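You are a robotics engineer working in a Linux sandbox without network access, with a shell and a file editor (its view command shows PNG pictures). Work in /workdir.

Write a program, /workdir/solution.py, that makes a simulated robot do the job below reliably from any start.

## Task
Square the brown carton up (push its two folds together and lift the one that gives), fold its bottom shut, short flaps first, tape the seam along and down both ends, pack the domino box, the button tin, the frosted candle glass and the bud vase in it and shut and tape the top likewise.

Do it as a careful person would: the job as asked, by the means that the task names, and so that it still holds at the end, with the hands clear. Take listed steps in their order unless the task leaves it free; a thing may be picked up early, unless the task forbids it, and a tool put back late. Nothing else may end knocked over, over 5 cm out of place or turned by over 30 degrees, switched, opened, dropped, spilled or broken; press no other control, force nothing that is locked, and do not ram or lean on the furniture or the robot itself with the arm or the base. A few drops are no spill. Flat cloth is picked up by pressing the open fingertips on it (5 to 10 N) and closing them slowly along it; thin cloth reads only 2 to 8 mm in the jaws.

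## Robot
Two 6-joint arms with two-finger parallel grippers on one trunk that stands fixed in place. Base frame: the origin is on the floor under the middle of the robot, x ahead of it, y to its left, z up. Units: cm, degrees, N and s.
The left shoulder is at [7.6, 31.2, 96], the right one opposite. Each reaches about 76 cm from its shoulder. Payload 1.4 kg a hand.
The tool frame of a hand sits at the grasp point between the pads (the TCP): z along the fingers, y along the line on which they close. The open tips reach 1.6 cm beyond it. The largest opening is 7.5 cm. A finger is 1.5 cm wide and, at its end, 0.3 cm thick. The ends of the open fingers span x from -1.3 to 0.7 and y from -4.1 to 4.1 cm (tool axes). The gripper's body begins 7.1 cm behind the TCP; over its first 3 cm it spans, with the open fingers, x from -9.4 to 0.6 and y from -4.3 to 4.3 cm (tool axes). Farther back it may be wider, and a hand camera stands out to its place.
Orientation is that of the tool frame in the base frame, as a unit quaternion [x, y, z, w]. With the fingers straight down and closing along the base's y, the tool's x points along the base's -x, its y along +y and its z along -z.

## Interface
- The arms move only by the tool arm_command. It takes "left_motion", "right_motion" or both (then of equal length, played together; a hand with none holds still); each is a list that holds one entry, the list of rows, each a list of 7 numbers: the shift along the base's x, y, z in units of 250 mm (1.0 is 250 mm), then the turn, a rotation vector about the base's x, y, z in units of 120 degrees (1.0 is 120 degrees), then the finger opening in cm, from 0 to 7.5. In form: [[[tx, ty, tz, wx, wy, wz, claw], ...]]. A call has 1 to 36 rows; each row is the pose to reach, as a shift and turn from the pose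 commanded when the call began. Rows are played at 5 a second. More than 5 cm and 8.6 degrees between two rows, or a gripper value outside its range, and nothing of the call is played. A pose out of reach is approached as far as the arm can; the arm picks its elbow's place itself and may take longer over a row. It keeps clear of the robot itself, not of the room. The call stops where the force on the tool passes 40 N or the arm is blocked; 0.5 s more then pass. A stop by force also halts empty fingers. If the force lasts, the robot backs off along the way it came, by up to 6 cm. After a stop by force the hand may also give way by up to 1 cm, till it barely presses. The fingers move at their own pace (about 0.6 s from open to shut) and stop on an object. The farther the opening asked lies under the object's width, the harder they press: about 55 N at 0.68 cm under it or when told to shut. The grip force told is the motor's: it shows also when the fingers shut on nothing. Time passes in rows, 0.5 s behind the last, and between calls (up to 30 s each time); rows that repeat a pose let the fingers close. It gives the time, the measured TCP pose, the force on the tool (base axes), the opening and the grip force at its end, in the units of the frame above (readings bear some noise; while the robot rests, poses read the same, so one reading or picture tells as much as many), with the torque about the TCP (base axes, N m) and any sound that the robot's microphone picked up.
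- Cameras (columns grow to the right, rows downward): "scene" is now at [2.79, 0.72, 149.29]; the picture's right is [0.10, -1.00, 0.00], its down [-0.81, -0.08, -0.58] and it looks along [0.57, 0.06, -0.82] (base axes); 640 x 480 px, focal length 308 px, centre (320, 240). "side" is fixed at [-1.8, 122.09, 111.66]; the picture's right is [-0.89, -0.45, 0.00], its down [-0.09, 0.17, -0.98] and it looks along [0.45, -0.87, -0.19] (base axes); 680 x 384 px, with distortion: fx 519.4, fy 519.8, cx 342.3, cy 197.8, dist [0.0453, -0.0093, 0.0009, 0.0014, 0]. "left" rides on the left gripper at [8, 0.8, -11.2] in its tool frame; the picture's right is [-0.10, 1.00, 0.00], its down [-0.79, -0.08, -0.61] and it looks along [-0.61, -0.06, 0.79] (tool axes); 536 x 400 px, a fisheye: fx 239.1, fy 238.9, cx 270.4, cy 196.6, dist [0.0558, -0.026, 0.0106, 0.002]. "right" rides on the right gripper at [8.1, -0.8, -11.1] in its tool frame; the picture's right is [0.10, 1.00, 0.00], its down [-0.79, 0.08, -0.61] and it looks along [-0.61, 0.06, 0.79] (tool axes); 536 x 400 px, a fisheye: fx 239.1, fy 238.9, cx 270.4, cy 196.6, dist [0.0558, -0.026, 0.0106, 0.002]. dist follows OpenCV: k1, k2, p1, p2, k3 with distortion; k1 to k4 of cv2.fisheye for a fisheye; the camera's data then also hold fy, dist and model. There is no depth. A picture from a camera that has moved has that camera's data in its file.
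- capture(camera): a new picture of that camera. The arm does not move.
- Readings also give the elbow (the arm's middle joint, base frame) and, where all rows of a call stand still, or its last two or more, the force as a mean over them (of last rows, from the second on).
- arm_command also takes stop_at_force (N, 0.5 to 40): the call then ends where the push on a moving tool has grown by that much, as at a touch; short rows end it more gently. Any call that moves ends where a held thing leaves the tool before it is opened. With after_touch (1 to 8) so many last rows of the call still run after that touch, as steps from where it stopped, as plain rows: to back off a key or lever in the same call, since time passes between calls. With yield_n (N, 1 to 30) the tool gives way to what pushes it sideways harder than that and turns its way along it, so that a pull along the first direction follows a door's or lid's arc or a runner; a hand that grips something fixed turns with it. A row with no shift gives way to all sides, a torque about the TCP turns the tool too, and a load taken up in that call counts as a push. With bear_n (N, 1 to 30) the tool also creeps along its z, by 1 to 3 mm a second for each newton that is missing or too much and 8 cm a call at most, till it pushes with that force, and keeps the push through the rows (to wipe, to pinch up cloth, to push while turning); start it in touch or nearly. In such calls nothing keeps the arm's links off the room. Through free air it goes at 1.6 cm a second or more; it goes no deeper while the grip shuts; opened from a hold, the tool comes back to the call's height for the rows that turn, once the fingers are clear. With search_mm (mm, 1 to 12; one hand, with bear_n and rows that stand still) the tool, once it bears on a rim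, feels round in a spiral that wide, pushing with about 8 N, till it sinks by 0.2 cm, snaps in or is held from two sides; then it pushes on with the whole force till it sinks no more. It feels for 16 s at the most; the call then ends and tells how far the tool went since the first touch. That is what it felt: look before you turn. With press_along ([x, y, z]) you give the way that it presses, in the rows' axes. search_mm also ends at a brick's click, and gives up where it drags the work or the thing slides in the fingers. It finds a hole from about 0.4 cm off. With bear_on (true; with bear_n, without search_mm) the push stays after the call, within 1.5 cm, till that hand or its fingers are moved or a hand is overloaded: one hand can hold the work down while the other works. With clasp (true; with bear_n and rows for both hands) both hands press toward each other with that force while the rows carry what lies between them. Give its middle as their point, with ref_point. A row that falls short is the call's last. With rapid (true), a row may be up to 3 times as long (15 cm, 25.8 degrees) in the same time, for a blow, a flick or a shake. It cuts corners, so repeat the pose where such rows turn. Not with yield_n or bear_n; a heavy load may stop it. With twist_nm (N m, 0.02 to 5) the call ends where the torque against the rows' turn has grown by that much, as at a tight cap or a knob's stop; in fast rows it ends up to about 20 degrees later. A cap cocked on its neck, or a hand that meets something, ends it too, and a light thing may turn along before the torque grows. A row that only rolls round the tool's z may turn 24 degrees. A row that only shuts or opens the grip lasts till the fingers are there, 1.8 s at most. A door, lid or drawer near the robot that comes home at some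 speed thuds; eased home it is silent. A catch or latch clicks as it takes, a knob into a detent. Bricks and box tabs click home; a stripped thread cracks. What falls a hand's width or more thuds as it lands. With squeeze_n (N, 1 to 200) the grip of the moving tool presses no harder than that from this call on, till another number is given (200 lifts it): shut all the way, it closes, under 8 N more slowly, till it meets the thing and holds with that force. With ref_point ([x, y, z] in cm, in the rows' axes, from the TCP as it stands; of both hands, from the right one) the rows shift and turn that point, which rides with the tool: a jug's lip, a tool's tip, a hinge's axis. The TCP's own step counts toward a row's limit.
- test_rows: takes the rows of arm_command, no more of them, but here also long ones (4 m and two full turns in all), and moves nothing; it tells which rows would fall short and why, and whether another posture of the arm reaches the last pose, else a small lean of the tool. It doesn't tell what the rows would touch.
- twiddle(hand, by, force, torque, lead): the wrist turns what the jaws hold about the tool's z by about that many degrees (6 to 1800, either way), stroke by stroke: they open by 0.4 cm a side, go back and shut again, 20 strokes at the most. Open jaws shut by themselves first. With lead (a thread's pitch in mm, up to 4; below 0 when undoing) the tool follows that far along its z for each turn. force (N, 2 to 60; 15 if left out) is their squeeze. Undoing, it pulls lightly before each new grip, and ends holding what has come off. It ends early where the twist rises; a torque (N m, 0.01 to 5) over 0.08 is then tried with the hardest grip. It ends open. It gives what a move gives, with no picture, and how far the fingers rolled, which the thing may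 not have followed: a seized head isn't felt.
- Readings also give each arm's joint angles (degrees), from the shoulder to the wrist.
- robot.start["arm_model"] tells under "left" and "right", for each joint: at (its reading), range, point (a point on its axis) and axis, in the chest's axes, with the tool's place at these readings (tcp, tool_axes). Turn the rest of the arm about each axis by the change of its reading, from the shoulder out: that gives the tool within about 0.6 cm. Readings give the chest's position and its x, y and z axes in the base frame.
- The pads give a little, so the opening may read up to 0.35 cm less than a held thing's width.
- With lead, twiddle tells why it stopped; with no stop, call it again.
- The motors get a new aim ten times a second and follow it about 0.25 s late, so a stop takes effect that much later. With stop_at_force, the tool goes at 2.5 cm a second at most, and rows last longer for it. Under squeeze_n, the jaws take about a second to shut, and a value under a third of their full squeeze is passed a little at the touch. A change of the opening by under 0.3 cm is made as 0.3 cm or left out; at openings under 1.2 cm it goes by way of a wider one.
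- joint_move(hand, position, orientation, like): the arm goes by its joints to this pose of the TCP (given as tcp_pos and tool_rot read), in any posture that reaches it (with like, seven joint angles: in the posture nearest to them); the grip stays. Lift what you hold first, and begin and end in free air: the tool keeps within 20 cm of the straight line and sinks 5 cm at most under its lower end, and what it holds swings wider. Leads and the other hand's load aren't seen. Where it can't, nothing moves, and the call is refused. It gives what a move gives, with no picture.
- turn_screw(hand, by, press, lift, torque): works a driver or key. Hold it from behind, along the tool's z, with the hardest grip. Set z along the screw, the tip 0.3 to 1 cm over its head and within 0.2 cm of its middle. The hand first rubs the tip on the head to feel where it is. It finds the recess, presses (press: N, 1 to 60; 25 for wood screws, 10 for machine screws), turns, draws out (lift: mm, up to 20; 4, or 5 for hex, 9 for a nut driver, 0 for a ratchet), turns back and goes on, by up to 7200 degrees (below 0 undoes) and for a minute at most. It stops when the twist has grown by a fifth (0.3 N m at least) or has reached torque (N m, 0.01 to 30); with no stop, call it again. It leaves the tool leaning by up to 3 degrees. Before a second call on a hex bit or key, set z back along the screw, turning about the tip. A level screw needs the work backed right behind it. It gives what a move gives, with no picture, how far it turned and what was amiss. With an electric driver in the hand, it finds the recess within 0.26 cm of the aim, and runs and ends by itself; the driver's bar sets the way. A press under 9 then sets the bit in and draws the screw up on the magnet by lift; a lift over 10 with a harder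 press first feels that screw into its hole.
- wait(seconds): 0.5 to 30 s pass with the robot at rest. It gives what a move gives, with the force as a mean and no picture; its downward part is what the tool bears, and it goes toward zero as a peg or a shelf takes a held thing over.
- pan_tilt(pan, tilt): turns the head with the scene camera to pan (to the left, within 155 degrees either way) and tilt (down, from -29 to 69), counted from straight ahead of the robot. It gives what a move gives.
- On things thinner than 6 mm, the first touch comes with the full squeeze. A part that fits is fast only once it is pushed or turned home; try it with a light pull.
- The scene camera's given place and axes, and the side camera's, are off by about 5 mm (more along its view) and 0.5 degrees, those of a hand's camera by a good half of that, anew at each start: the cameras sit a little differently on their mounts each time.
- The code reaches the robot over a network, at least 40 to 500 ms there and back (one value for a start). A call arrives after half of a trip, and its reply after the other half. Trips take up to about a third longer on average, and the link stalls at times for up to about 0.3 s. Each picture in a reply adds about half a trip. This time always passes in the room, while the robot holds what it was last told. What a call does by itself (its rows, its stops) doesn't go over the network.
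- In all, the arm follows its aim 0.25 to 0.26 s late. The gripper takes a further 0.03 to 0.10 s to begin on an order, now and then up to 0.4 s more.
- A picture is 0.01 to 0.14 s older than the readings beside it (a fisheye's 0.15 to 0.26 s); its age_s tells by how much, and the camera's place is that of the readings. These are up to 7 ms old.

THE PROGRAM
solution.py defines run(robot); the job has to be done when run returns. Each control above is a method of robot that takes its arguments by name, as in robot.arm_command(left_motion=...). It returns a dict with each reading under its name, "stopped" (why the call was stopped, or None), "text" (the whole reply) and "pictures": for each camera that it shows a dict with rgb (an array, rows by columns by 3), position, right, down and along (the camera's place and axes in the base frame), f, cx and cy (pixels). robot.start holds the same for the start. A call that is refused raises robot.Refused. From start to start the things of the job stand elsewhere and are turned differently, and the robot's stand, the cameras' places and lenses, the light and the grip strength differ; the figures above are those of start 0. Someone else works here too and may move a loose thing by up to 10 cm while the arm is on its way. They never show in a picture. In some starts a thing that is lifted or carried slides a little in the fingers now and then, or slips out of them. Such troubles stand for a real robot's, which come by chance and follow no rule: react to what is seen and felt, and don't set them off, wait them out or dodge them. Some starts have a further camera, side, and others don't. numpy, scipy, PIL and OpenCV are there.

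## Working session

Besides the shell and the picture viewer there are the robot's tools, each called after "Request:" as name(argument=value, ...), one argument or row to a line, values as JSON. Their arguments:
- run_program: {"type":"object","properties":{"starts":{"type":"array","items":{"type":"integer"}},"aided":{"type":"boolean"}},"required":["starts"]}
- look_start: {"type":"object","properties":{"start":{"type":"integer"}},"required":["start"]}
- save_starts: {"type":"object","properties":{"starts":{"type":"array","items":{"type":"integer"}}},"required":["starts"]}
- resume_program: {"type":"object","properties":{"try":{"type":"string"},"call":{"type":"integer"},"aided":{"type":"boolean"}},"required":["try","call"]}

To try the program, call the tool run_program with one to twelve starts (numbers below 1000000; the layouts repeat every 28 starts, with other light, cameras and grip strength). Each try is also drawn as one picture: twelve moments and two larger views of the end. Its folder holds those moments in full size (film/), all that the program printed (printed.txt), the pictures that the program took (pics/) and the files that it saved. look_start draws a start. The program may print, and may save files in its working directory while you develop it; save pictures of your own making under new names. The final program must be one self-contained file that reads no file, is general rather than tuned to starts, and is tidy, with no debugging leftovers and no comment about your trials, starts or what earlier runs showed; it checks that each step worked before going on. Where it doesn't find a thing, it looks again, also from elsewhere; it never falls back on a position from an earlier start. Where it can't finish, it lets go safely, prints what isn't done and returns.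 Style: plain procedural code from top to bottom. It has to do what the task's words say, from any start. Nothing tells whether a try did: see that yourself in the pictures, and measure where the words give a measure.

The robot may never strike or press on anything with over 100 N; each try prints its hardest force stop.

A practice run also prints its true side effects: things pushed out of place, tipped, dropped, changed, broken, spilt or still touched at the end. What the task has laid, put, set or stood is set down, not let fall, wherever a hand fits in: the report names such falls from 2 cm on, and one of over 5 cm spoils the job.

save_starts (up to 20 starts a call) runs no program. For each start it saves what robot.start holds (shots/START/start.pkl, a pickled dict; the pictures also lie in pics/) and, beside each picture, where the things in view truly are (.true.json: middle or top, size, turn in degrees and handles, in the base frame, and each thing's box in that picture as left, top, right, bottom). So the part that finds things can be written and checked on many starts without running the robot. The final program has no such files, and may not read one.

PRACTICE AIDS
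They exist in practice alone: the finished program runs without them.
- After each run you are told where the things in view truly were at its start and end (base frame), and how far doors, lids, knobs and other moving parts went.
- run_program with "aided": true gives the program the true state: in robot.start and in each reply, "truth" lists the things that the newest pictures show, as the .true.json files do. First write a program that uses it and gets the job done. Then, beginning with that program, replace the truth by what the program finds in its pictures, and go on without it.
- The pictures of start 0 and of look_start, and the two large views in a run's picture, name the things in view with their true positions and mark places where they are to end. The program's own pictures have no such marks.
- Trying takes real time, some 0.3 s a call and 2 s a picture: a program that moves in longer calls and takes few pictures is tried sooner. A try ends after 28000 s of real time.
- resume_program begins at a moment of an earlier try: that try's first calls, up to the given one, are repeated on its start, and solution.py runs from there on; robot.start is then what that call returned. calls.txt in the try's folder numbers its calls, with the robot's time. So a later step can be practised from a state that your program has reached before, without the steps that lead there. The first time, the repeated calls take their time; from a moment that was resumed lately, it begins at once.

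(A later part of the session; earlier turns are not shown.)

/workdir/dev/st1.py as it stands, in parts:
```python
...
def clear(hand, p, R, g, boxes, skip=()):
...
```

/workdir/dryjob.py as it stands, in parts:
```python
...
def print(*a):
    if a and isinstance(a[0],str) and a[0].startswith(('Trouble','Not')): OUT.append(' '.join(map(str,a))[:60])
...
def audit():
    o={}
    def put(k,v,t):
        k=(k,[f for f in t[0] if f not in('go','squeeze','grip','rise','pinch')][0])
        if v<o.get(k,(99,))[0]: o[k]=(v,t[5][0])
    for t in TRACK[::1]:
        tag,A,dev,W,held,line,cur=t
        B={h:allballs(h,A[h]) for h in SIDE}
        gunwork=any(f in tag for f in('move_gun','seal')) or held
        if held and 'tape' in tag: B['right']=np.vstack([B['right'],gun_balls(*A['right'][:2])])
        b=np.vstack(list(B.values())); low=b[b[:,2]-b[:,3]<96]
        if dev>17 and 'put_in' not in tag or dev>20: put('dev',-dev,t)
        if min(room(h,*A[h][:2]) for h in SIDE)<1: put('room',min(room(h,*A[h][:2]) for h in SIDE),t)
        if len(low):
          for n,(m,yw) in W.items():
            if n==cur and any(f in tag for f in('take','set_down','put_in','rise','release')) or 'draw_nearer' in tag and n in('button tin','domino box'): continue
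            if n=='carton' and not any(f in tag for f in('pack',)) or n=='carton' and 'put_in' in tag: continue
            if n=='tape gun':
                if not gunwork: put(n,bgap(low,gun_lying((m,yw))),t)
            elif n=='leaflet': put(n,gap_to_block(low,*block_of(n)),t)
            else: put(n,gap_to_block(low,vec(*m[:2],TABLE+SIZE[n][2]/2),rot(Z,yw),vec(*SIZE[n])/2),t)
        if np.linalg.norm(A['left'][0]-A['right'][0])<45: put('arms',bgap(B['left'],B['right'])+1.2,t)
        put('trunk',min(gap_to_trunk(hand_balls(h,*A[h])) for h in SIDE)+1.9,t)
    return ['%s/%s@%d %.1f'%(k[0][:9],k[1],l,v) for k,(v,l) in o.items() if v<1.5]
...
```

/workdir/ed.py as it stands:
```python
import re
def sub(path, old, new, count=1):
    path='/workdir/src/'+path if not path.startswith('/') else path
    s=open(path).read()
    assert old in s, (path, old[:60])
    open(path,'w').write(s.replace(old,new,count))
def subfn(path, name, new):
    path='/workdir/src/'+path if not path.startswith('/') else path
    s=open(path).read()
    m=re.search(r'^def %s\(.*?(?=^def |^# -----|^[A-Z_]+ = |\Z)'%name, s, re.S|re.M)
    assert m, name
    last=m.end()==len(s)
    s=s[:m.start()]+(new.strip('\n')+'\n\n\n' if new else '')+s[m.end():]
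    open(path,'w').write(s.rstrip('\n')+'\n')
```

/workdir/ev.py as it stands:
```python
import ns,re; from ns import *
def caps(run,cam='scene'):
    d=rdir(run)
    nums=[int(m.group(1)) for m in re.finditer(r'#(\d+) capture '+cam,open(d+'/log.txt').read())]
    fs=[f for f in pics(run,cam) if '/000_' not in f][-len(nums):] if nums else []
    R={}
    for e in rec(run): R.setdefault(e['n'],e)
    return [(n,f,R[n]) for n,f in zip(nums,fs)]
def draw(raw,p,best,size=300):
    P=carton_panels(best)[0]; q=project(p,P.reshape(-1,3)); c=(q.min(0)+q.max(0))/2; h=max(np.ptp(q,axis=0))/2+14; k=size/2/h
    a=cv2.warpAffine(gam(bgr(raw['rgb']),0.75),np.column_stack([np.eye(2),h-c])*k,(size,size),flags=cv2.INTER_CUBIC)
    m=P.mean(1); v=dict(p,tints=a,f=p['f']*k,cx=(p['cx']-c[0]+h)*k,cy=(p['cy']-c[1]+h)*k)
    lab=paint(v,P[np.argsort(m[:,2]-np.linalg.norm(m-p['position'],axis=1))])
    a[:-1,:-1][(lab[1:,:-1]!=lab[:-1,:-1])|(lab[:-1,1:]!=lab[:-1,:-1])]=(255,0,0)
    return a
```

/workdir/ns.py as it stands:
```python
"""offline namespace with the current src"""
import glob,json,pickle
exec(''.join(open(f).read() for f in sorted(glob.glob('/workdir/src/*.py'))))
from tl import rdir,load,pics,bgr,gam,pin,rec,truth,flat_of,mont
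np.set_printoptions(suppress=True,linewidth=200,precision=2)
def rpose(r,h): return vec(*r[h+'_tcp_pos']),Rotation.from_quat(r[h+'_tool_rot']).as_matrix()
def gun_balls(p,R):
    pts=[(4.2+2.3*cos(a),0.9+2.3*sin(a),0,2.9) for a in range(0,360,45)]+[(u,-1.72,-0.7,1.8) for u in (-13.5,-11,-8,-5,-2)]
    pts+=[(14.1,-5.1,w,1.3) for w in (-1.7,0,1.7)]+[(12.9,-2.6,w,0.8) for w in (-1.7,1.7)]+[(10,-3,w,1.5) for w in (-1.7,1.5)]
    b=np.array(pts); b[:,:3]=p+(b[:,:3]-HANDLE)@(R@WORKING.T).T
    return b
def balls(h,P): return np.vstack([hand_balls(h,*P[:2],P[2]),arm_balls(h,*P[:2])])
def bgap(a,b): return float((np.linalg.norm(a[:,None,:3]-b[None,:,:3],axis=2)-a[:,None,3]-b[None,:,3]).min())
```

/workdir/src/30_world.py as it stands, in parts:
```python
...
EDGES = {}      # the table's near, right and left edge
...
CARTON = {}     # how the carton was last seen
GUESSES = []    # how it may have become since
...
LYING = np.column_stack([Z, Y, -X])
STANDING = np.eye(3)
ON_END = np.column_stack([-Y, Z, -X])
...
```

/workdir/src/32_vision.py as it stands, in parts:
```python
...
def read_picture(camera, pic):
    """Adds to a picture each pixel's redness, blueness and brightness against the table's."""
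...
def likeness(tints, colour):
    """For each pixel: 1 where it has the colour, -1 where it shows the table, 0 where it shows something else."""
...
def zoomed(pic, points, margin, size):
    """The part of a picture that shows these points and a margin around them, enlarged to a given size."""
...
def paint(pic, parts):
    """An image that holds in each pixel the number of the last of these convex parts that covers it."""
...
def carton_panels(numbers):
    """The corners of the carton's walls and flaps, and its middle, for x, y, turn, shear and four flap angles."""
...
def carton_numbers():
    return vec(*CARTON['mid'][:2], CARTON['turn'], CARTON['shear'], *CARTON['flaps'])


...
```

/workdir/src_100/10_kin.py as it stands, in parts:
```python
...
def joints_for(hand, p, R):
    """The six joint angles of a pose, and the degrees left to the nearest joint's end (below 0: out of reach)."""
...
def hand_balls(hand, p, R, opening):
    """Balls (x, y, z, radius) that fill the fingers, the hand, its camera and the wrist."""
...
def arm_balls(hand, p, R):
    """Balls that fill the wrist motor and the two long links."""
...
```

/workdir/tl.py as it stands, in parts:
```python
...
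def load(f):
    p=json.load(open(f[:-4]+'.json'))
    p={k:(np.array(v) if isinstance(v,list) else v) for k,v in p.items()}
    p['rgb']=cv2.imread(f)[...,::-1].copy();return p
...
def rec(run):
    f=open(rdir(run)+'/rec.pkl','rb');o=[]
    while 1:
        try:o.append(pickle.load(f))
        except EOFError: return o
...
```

```bash
cd /workdir && ./lg 101_start3 'MARK 12 shut_long' 200 'MARK 13' | cut -c1-170 | grep -n '' | sed -n '14,62p' | cut -d: -f2- 
```

```text
MARK 12 shut_long_flaps 180 t=400
 see 5843/0.77 2361/0.27 5832/0.75 (54) [48.4 -2.8 86.6] turn 70.2 shear -2.0 flaps [-1.0, 1.0, 96.0, 101.0] ERR [-0.2 0.1 0] -0.1 max 0.3
#182 L [52.4 9.8 103.7] e[0 0.2 -0.1] F[0 0 0] g5.94 | R [43.3 -16.4 104.3] e[-0.2 -0.1 0.2] F[1 0 -1] g3.94 
#183 L [52.6 8.1 91] e[0.4 -0.1 -0.6] F[0 0 2] g5.94 | R [43.9 -15.8 98.6] e[0.1 -0.1 0.1] F[0 0 0] g3.94 
#184 L [51.2 5.9 90.8] e[-0.1 0.3 -0.9] F[1 0 2] g5.94 | R [45 -12.6 98.6] e[-0.2 -0.6 0.3] F[1 1 -2] g3.94 
 wall 87.4 bot 2 3 97 97 [48.2 -3.9 86.6] 67.4
#185 L [51 5.3 91.3] e[0.7 1.6 -0.9] F[0 -2 1] g5.94 | R [45.8 -10.6 98.4] e[-0.6 -1.9 0] F[1 3 -1] g3.94 
 wall 87.6 bot 12 8 89 87 [48.5 -3.3 86.6] 67.8
#186 L [51 5.2 91.3] e[1.1 2.4 -1.2] F[-1 -4 1] g5.94 | R [46.7 -9.2 98.6] e[-0.6 -2.9 0.2] F[2 5 -3] g3.94 
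 wall 87.8 bot 23 8 89 85 [48.5 -3.4 86.6] 68.3
#187 L [50.9 5.2 91.3] e[1.1 2.4 -1.1] F[-1 -4 1] g5.94 | R [47 -8.1 98.2] e[-0.6 -3.1 0.1] F[1 6 -3] g3.94 
 wall 87.8 bot 35 8 89 85 [48.5 -3.4 86.6] 68.3
#188 L [51 5.2 91.3] e[0.9 2 -1] F[0 -3 1] g5.94 | R [47.3 -7.1 97.1] e[0.1 -2.2 1] F[1 6 -5] g3.94 
 wall 87.8 bot 51 8 89 85 [48.5 -3.4 86.6] 68.3
#189 L [51.1 5.4 91.3] e[0.2 0.6 -0.6] F[0 0 1] g5.94 | R [47.5 -6.5 95.5] e[1.4 -0.3 2.5] F[0 3 -7] g3.94 
 wall 87.6 bot 72 8 89 88 [48.5 -3.4 86.6] 68.3
#190 L [51.2 5.9 91.2] e[0 0.3 -0.5] F[1 0 0] g5.94 | R [47.5 -6.5 93.9] e[2.5 1.1 4.4] F[1 2 -11] g3.94 
 wall 87.6 bot 90 5 90 90 [48.5 -3.4 86.6] 68.1
#191 L [52.6 9.6 104.3] e[0.2 0 0.5] F[0 0 -1] g5.94 | R [44.7 -12.8 103.6] e[-0.1 0.1 -0.2] F[0 0 1] g3.94 
 wall 87.4 bot 47 2 90 90 [48.5 -3.2 86.6] 67.8
#192 L [30.4 42 106] e[0.4 0 0] F[0 0 0] g7.45 | R [29.8 -41.8 105.8] e[-0.2 0.2 -0.2] F[0 0 1] g7.45 
MARK 12 shut_long_flaps 192 t=438
 see 6182/0.78 6132/0.79 6189/0.78 (54) [48.4 -3 86.6] turn 70.1 shear -2.0 flaps [2.0, 50.0, 87.0, 91.0] ERR [-0.2 0.1 0] 0.4 max 0.5
#194 L [52.8 10 103.8] e[0.1 -0.5 -0.2] F[0 0 1] g3.94 | R [44 -15.4 103.8] e[0.1 0 0] F[0 0 0] g6.00 
#195 L [52.8 9.7 98.4] e[0.2 -0.2 -0.1] F[0 0 1] g3.94 | R [43.8 -14.1 91.3] e[-0.6 -0.1 -0.4] F[1 0 0] g6.00 
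#196 L [51.9 6 98.5] e[0.6 -0.1 0.4] F[-1 0 0] g3.97 | R [45.4 -11.7 91.8] e[0.1 -0.3 0] F[0 1 0] g6.00 
 wall 87.4 bot 47 2 90 90 [48.6 -3.2 86.6] 67.9
#197 L [51.3 4.5 98.6] e[1.5 1.9 0.8] F[-2 -3 -2] g3.97 | R [45.5 -11.6 91.8] e[-0.5 -1.6 -0.9] F[1 4 0] g6.00 
 wall 87.5 bot 47 12 89 88 [48.5 -3.2 86.7] 68.3
#198 L [50.4 2.6 98.3] e[1.8 2.5 0.8] F[-2 -4 -2] g3.94 | R [45.5 -11.5 91.9] e[-0.8 -2.4 -1.4] F[2 6 0] g6.00 
 wall 87.6 bot 47 25 89 88 [48.5 -3 86.8] 69.4
#199 L [50.2 2.6 98.1] e[2.4 3.7 1] F[-3 -6 -3] g3.94 | R [45.5 -11.5 91.9] e[-0.8 -2.3 -1.4] F[2 6 0] g6.00 
 wall 87.6 bot 47 26 89 88 [48.5 -3 86.8] 69.4
#200 L [49.8 3.4 96] e[2.3 4.6 0.7] F[-3 -8 -3] g3.94 | R [45 -11.8 91.6] e[-1.1 -2.2 -1.4] F[2 5 -1] g6.00 
 wall 87.5 bot 47 24 89 88 [48.4 -3.5 86.6] 68.6
#201 L [49.5 3.8 93.4] e[1.7 3.7 0.9] F[-2 -7 -4] g3.94 | R [44.5 -12.7 91.1] e[-1.1 -1.9 -1.1] F[2 5 -1] g6.00 
 wall 87.4 bot 47 21 89 88 [48.1 -4.5 86.6] 67.1
#202 L [49.5 3.8 93.1] e[1.1 2.2 3.6] F[0 -6 -11] g3.97 | R [44.3 -12.9 90.9] e[-1 -1.5 -0.9] F[2 3 -1] g6.00 
 wall 87.4 bot 47 16 89 88 [48 -4.7 86.6] 67.4
#203 L [51.7 7.3 103.2] e[0.1 0.2 -0.6] F[0 0 1] g3.94 | R [44 -15.3 103.9] e[0.1 0.1 0.1] F[0 0 0] g6.00 
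 wall 87.4 bot 47 10 89 88 [47.7 -5.7 86.6] 67.1
#204 L [30.2 42 106] e[0.3 0 0] F[0 0 0] g7.45 | R [29.8 -42.1 106] e[-0.2 -0.1 0] F[1 0 0] g7.51 
MARK 12 shut_long_flaps 204 t=476
 see 5597/0.69 5592/0.74 5604/0.70 (54) [47.6 -5.6 86.6] turn 69.6 shear -2.0 flaps [12.0, 50.0, 88.0, 90.0] ERR [-0.1 0 -0.1] -0.2 max 0.3
 wall 87.4 bot 47 - 89 88
#206 L [52 7.6 103.8] e[0 -0.2 -0.3] F[0 0 1] g3.97 | R [43.2 -17.9 103.9] e[0.1 0 0.1] F[0 0 0] g6.00 
#207 L [52 7.3 98.3] e[0 0.1 -0.2] F[0 0 0] g3.97 | R [43.2 -16.9 91.3] e[-0.3 -0.4 -0.3] F[1 1 0] g6.00 
#208 L [50.8 3.4 98.3] e[0.1 -0.1 0.1] F[0 0 0] g3.97 | R [44.8 -14.1 91.8] e[0.2 -0.1 0] F[0 0 0] g6.00 
 wall 87.4 bot 47 10 89 88 [47.8 -5.5 86.6] 67.9
```

```bash
cd /workdir && ./lg 101_start3 'MARK 13 seal' 260 'MARK 14' | cut -c1-230 | grep -v see | head -14; ls runs/101_start3/film; cat > /tmp/a.py <<'EOF'
from ns import *
R=rec('101_start3')
for e in R:
    if e['n'] in (243,244): print(e['n'], e['r']['right_joint angles'], e['r']['right_elbow'], joints_for('right',*e['aim']['right'][:2])[0], e['state']['WORLD']['tape gun'])
EOF
./py /tmp/a.py
```

```text
MARK 13 seal 241 t=577
 wall 87.4 bot 46 47 89 90
 look box [0.1, 0.5] 0; tin [-0.2, 0.4] 1; vase [0.1, -0.1]; glass [-0.2, -0.1]; tall [-0.1, 0.5] -1; short [-0.1, 0.5] 3; gun [-0.4, 0.2] 1
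#244 R [35.5 -52.3 96.8] e[0.2 1.9 14] F[30 2 -60] g7.51 stopped in row 26 (right hand): the arm was blocked (forearm on something outside); the co ['the right forearm leant on something, up to 34 N']
IN seal:1503 take:734
Trouble: stopped in row 26 (right hand): the arm was blocked (forearm on something outside); the commanded pose is now the measured one
#245 L [29.4 42 103.8] e[0.5 0.1 -0.2] F[-1 0 2] g7.51 | R [34.9 -51.5 104.3] e[-0.2 1.1 0.3] F[2 -2 -1] g7.51 ['the right forearm leant on something, up to 17 N']
#246 L [30.3 42 106] e[0.3 0 0] F[0 0 0] g7.51 | R [30.2 -42.5 107] e[0.2 -0.5 0.9] F[1 0 -5] g7.51 ['the right forearm leant on something, up to 9 N']
MARK 13 seal 246 t=612
 wall 87.4 bot 46 47 89 90
 look box [-0.0, 0.5] 0; tin [-0.0, 0.4] -0; vase [0.0, -0.1]; glass [-0.2, -0.1]; tall [-0.1, 0.5] -2; short [-0.1, 0.5] 1; gun [-0.2, 0.2] 1
#249 R [36.2 -52.6 97.6] e[0.7 1.6 14.8] F[31 1 -61] g7.51 stopped in row 27 (right hand): the arm was blocked; the commanded pose is now the measure ['the right forearm leant on something, up to 45 N']
IN seal:1503 take:734
Trouble: stopped in row 27 (right hand): the arm was blocked; the commanded pose is now the measured one
00_0s.png
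01_53s.png
02_110s.png
03_189s.png
04_192s.png
05_286s.png
06_374s.png
07_476s.png
08_538s.png
09_598s.png
10_634s.png
11_675s.png
243 [-28.0, -6.2, 0.0, 91.6, 77.4, 80.8, -26.5] [5.3, -29.59, 122.2] [-28.13  -5.99  91.45  76.75  80.72 -26.67] (array([ 38.79, -49.7 ]), np.float64(35.49745245386345))
244 [-48.3, 18.1, 0.0, 88.6, 72.0, 79.9, 94.3] [12.8, -37.61, 121.1] [-48.35  18.14  88.59  71.96  79.84  94.16] (array([ 38.59, -49.7 ]), np.float64(35.49745245386345))
```

View /workdir/runs/101_start3/film.png

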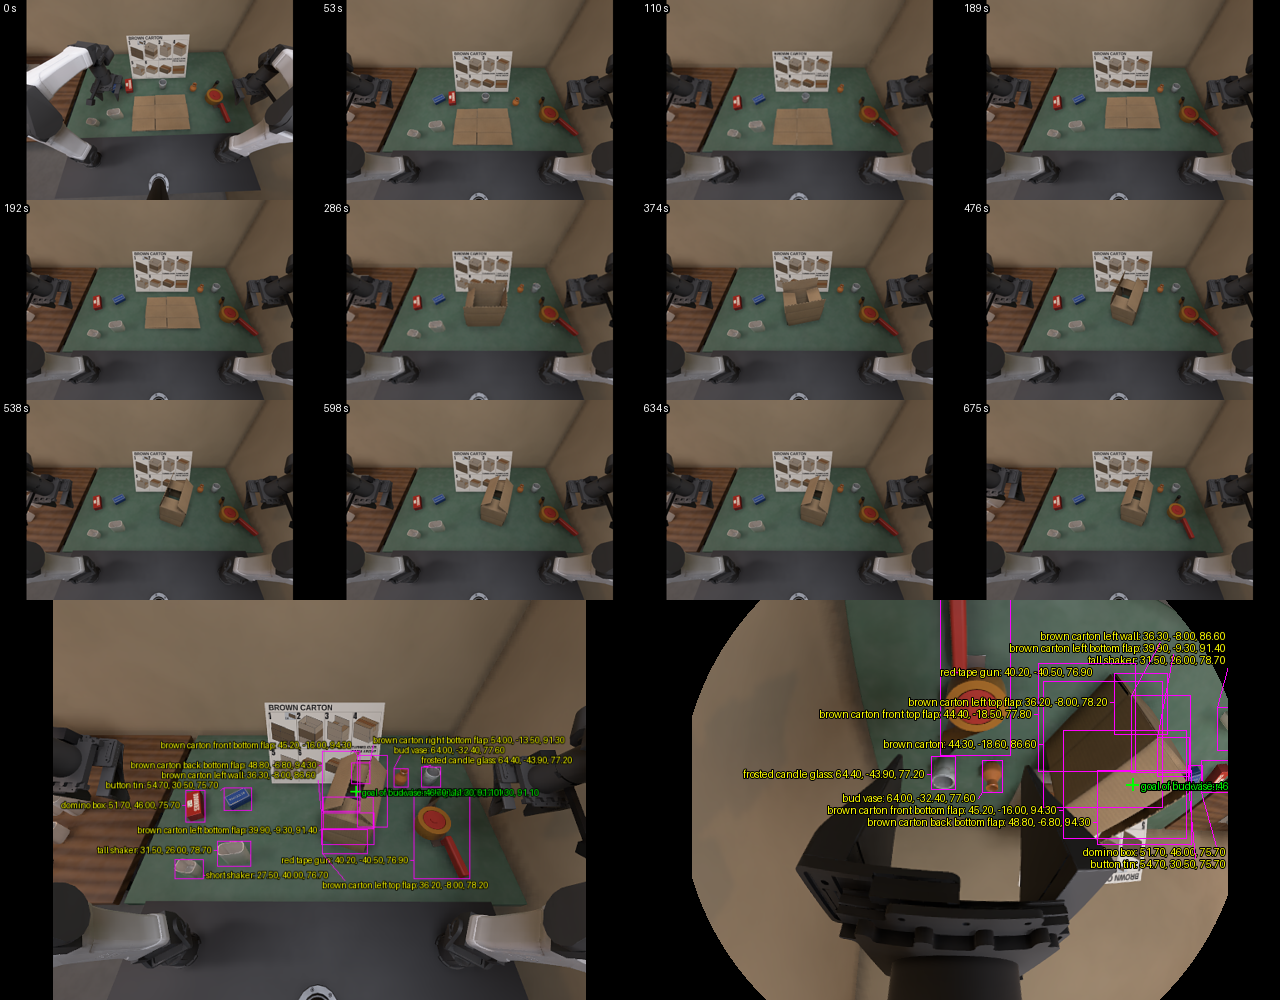

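```bash
cd /workdir && ls shots/3/pics shots/2/pics shots/1/pics | grep png | tr '\n' ' '; grep -c 'leant' runs/*/log.txt | grep -v ':0' | tr '\n' ' '; grep 'leant' runs/101_start3/log.txt | cut -c1-120; cat > /tmp/a.py <<'EOF'
from ev import *
import glob
c=caps('101_start3')
ims=[cv2.imread(c[-3][1])]
f=glob.glob('/workdir/shots/3/pics/*side.png') or glob.glob('/workdir/shots/1/pics/*side.png')
b=cv2.imread(f[0]); print(f, json.load(open(f[0][:-4]+'.json'))['position'])
a=np.zeros((480,1320,3),np.uint8); a[:,:640]=gam(ims[0],0.7); a[:384,640:]=gam(b,0.7)
cv2.imwrite('/workdir/v/a.png',a)
EOF
./py /tmp/a.py
```

```text
000_left.png 000_right.png 000_scene.png 000_side.png 000_left.png 000_right.png 000_scene.png 000_side.png 000_left.png 000_right.png 000_scene.png 000_side.png runs/048_start30/log.txt:2 runs/065_start30/log.txt:1 runs/101_start3/log.txt:11 #244 t=604 | R [ 35.5 -52.3  96.8] e[ 0.2  1.9 14. ] r[-0. -1.  2.] F[ 30.   2. -60.] g7.51 stopped in row 26 (right han
#245 t=607 | L [ 29.4  42.  103.8] e[ 0.5  0.1 -0.2] r[-1.  1. -0.] F[-1. -0.  2.] g7.51 | R [ 34.9 -51.5 104.3] e[-0.2 
#246 t=612 | L [ 30.3  42.  106. ] e[0.3 0.  0. ] r[-0.  0. -0.] F[-0.  0.  0.] g7.51 | R [ 30.2 -42.5 107. ] e[ 0.2 -0.
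#249 t=624 | R [ 36.2 -52.6  97.6] e[ 0.7  1.6 14.8] r[-2. -2.  2.] F[ 31.   1. -61.] g7.51 stopped in row 27 (right han
#250 t=626 | L [ 30.2  42.1 108.2] e[0.8 0.  4.2] r[ 0. -1. -1.] F[  6.   2. -23.] g7.51 | R [ 36.1 -52.5 100.2] e[ 0.3 
#251 t=629 | L [ 30.1  42.4 103.7] e[ 0.7  0.3 -0.3] r[ 1. -0.  0.] F[-1. -1.  3.] g7.51 | R [ 35.6 -52.4 103.9] e[-0.1 
#252 t=634 | L [ 30.2  42.  105.8] e[ 0.3  0.  -0.2] r[1. 0. 0.] F[-0. -1.  1.] g7.51 | R [ 30.2 -42.2 105.6] e[ 0.2 -0.
#255 t=645 | R [ 34.8 -51.5 101.6] e[-0.5  2.7 18.8] r[-3. -2. 16.] F[ 40.   3. -82.] g7.51 stopped in row 23 (right han
#256 t=647 | L [ 30.2  42.  107.9] e[0.7 0.  3.9] r[ 1. -1. -0.] F[  6.   2. -22.] g7.51 | R [ 34.5 -50.9 103.2] e[ 0.1 
#257 t=649 | L [ 30.3  42.2 110.1] e[0.9 0.2 6.1] r[ 1. -3.  0.] F[ 10.   4. -31.] g7.51 | R [ 34.3 -50.6 104.4] e[0.3 0
#258 t=651 | L [ 30.2  42.2 111.8] e[1.  0.1 7.8] r[ 0. -2. -1.] F[ 14.   5. -38.] g7.51 | R [ 34.3 -50.4 105.5] e[0.5 0
['/workdir/shots/3/pics/000_side.png'] [17.96, -25.55, 182.81]
```

View /workdir/v/a.png

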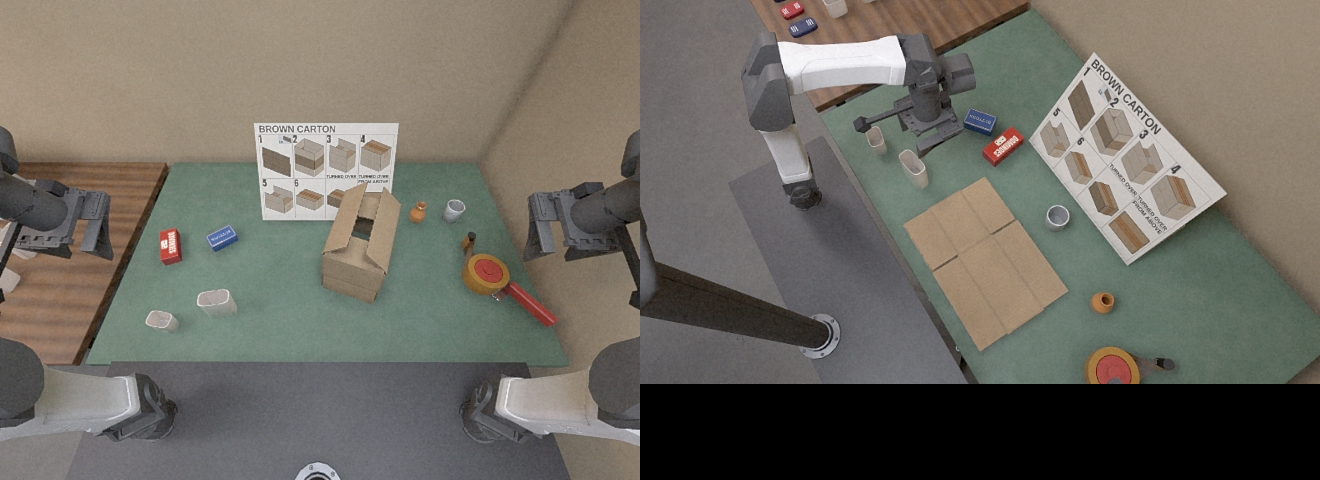

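```bash
cd /workdir; cat > /tmp/a.py <<'EOF'
from ns import *
for e in rec('101_start3'):
    if e['n'] in (244,245,249,251,255,258):
        p,R=rpose(e['r'],'right'); b=arm_balls('right',p,R); h=hand_balls('right',p,R,7.5)
        print(e['n'],p,(b[:,1]-b[:,3]).min().round(1),(h[:,1]-h[:,3]).min().round(1),e['state']['EDGES']['right'])
for r in ('101_start30','101_start5'): print(rec(r)[-1]['state']['EDGES'])
EOF
./py /tmp/a.py; python - <<'EOF'
import sys; sys.path.insert(0,'/workdir')
from ed import *
D='/workdir/dryjob.py'
sub(D,"        put('trunk',","        put('wall',(b[:,1]-b[:,3]).min()-EDGES['right'],t)\n        put('trunk',")
sub(D,"if n=='carton' and not any(f in tag for f in('pack',)) or n=='carton' and 'put_in' in tag: continue","if n=='carton' and (not any(f in tag for f in('pack','seal')) or 'put_in' in tag or 'tape' in tag): continue")
EOF
./py dryjob.py 1 15 5 2 0 19 | cut -c1-420
```

```text
244 [ 35.51 -52.27  96.8 ] -66.6 -62.9 -61.0
245 [ 34.94 -51.46 104.35] -66.6 -62.3 -61.0
249 [ 36.2  -52.58  97.63] -66.5 -63.1 -61.0
251 [ 35.56 -52.38 103.86] -66.5 -63.0 -61.0
255 [ 34.82 -51.47 101.61] -66.4 -62.7 -61.0
258 [ 34.26 -50.4  105.5 ] -66.3 -61.9 -61.0
258 [ 34.26 -50.4  105.5 ] -66.3 -61.9 -61.0
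{'near': np.float64(33.5), 'right': np.float64(-62.5), 'left': np.float64(57.0)}
{'near': np.float64(26.512500000000003), 'right': np.float64(-62.5), 'left': np.float64(57.0)}
1 (0, 0) ok 5s se:domi se:bud  se:fros drag | wall/rest@288 -6.4, wall/take@739 -6.8, wall/move_gun@1386 -1.6, wall/release@753 -6.8, wall/set_down@759 -6.8, wall/tape@1112 -6.8, tall shak/tip_over@1009 1.1
15 (5, 0) ok 5s se:butt se:bud  se:fros drag | wall/rest@288 -6.2, wall/take@734 -6.7, wall/move_gun@1386 -2.1, wall/release@712 -6.7, wall/set_down@759 -6.7, wall/tape@1112 -6.6
5 (10, 0) ok 3s se:domi se:bud  drag | wall/rest@288 -5.5, wall/take@739 -6.3, wall/move_gun@1386 -2.5, wall/release@753 -6.3, wall/set_down@759 -6.3, carton/take@734 0.8, wall/tape@1113 -6.4, carton/pack@712 1.1
2 (15, 0) ok 3s drag se:domi se:butt se:fros | wall/rest@288 -3.5, wall/take@739 -6.1, wall/move_gun@1386 -2.9, wall/release@753 -6.1, wall/set_down@759 -6.1, wall/tape@1113 -6.2
0 (15, -5) ok 3s se:bud  se:fros drag se:butt | wall/rest@288 -1.7, wall/take@739 -6.3, wall/move_gun@1386 -2.4, wall/release@753 -6.3, wall/set_down@759 -6.3, wall/tape@1113 -6.5
19 (15, -10) ok 3s drag se:butt | wall/rest@288 0.8, wall/take@734 -6.6, wall/move_gun@1386 -2.0, wall/release@750 -6.6, wall/set_down@759 -6.6, wall/tape@1113 -5.7, dev/tape@1113 -18.0
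```

```bash
cd /workdir && cat > /tmp/a.py <<'EOF'
from ev import *
def restore(e):
    for k,v in e['state'].items():
        if k in('PACKED','OFFSET','GUESSES'): getattr(ns,k)[:]=v
        elif hasattr(ns,k): getattr(ns,k).clear(); getattr(ns,k).update(v)
c=caps('101_start3'); R=rec('101_start3')
tiles=[]
for n,f,e in c:
    if n in (181,205) or n in(140,141,142,143,144,145,146):
        after=[x for x in R if x['n']>n][0]; restore(after)
        raw=load(f); p=read_picture('scene',raw)
        v=zoomed(p,carton_panels(carton_numbers())[0].reshape(-1,3),6,300)
        l=np.zeros((300,300)); k=likeness(v['tints'],'card'); l[:k.shape[0],:k.shape[1]]=k
        tiles.append(np.vstack([draw(raw,p,carton_numbers()),np.dstack([(l*127+128).astype(np.uint8)]*3)]))
        ins=paint(v,list(carton_panels(carton_numbers())[0]))>0
        t=v['tints'][ins&(k<0.5)]; print(n,np.percentile(t[:,:3],[20,50,80],axis=0).round(2).T.tolist(), np.median(v['tints'][ins&(k>0.9)],axis=0))
cv2.imwrite('/workdir/v/a.png',np.hstack(tiles[:4]))
EOF
./py /tmp/a.py; cat >> ev.py <<'EOF'
def restore(e):
    for k,v in e['state'].items():
        if k in('PACKED','OFFSET','GUESSES'): getattr(ns,k)[:]=v
        elif hasattr(ns,k): getattr(ns,k).clear(); getattr(ns,k).update(v)
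    for c in [CARTON]+GUESSES:
        if c: c['stance']=next(s for s in (LYING,STANDING,ON_END) if np.allclose(s,c['stance']))
EOF
```

```text
181 [[0.19, 0.27, 0.38], [-0.22, -0.06, -0.0], [-0.74, -0.35, 0.01]] [ 0.39 -0.11 -0.01  1.  ]
205 [[0.19, 0.26, 0.35], [-0.11, -0.04, 0.02], [-0.61, -0.29, 0.1]] [ 0.39 -0.1   0.2   1.  ]
```

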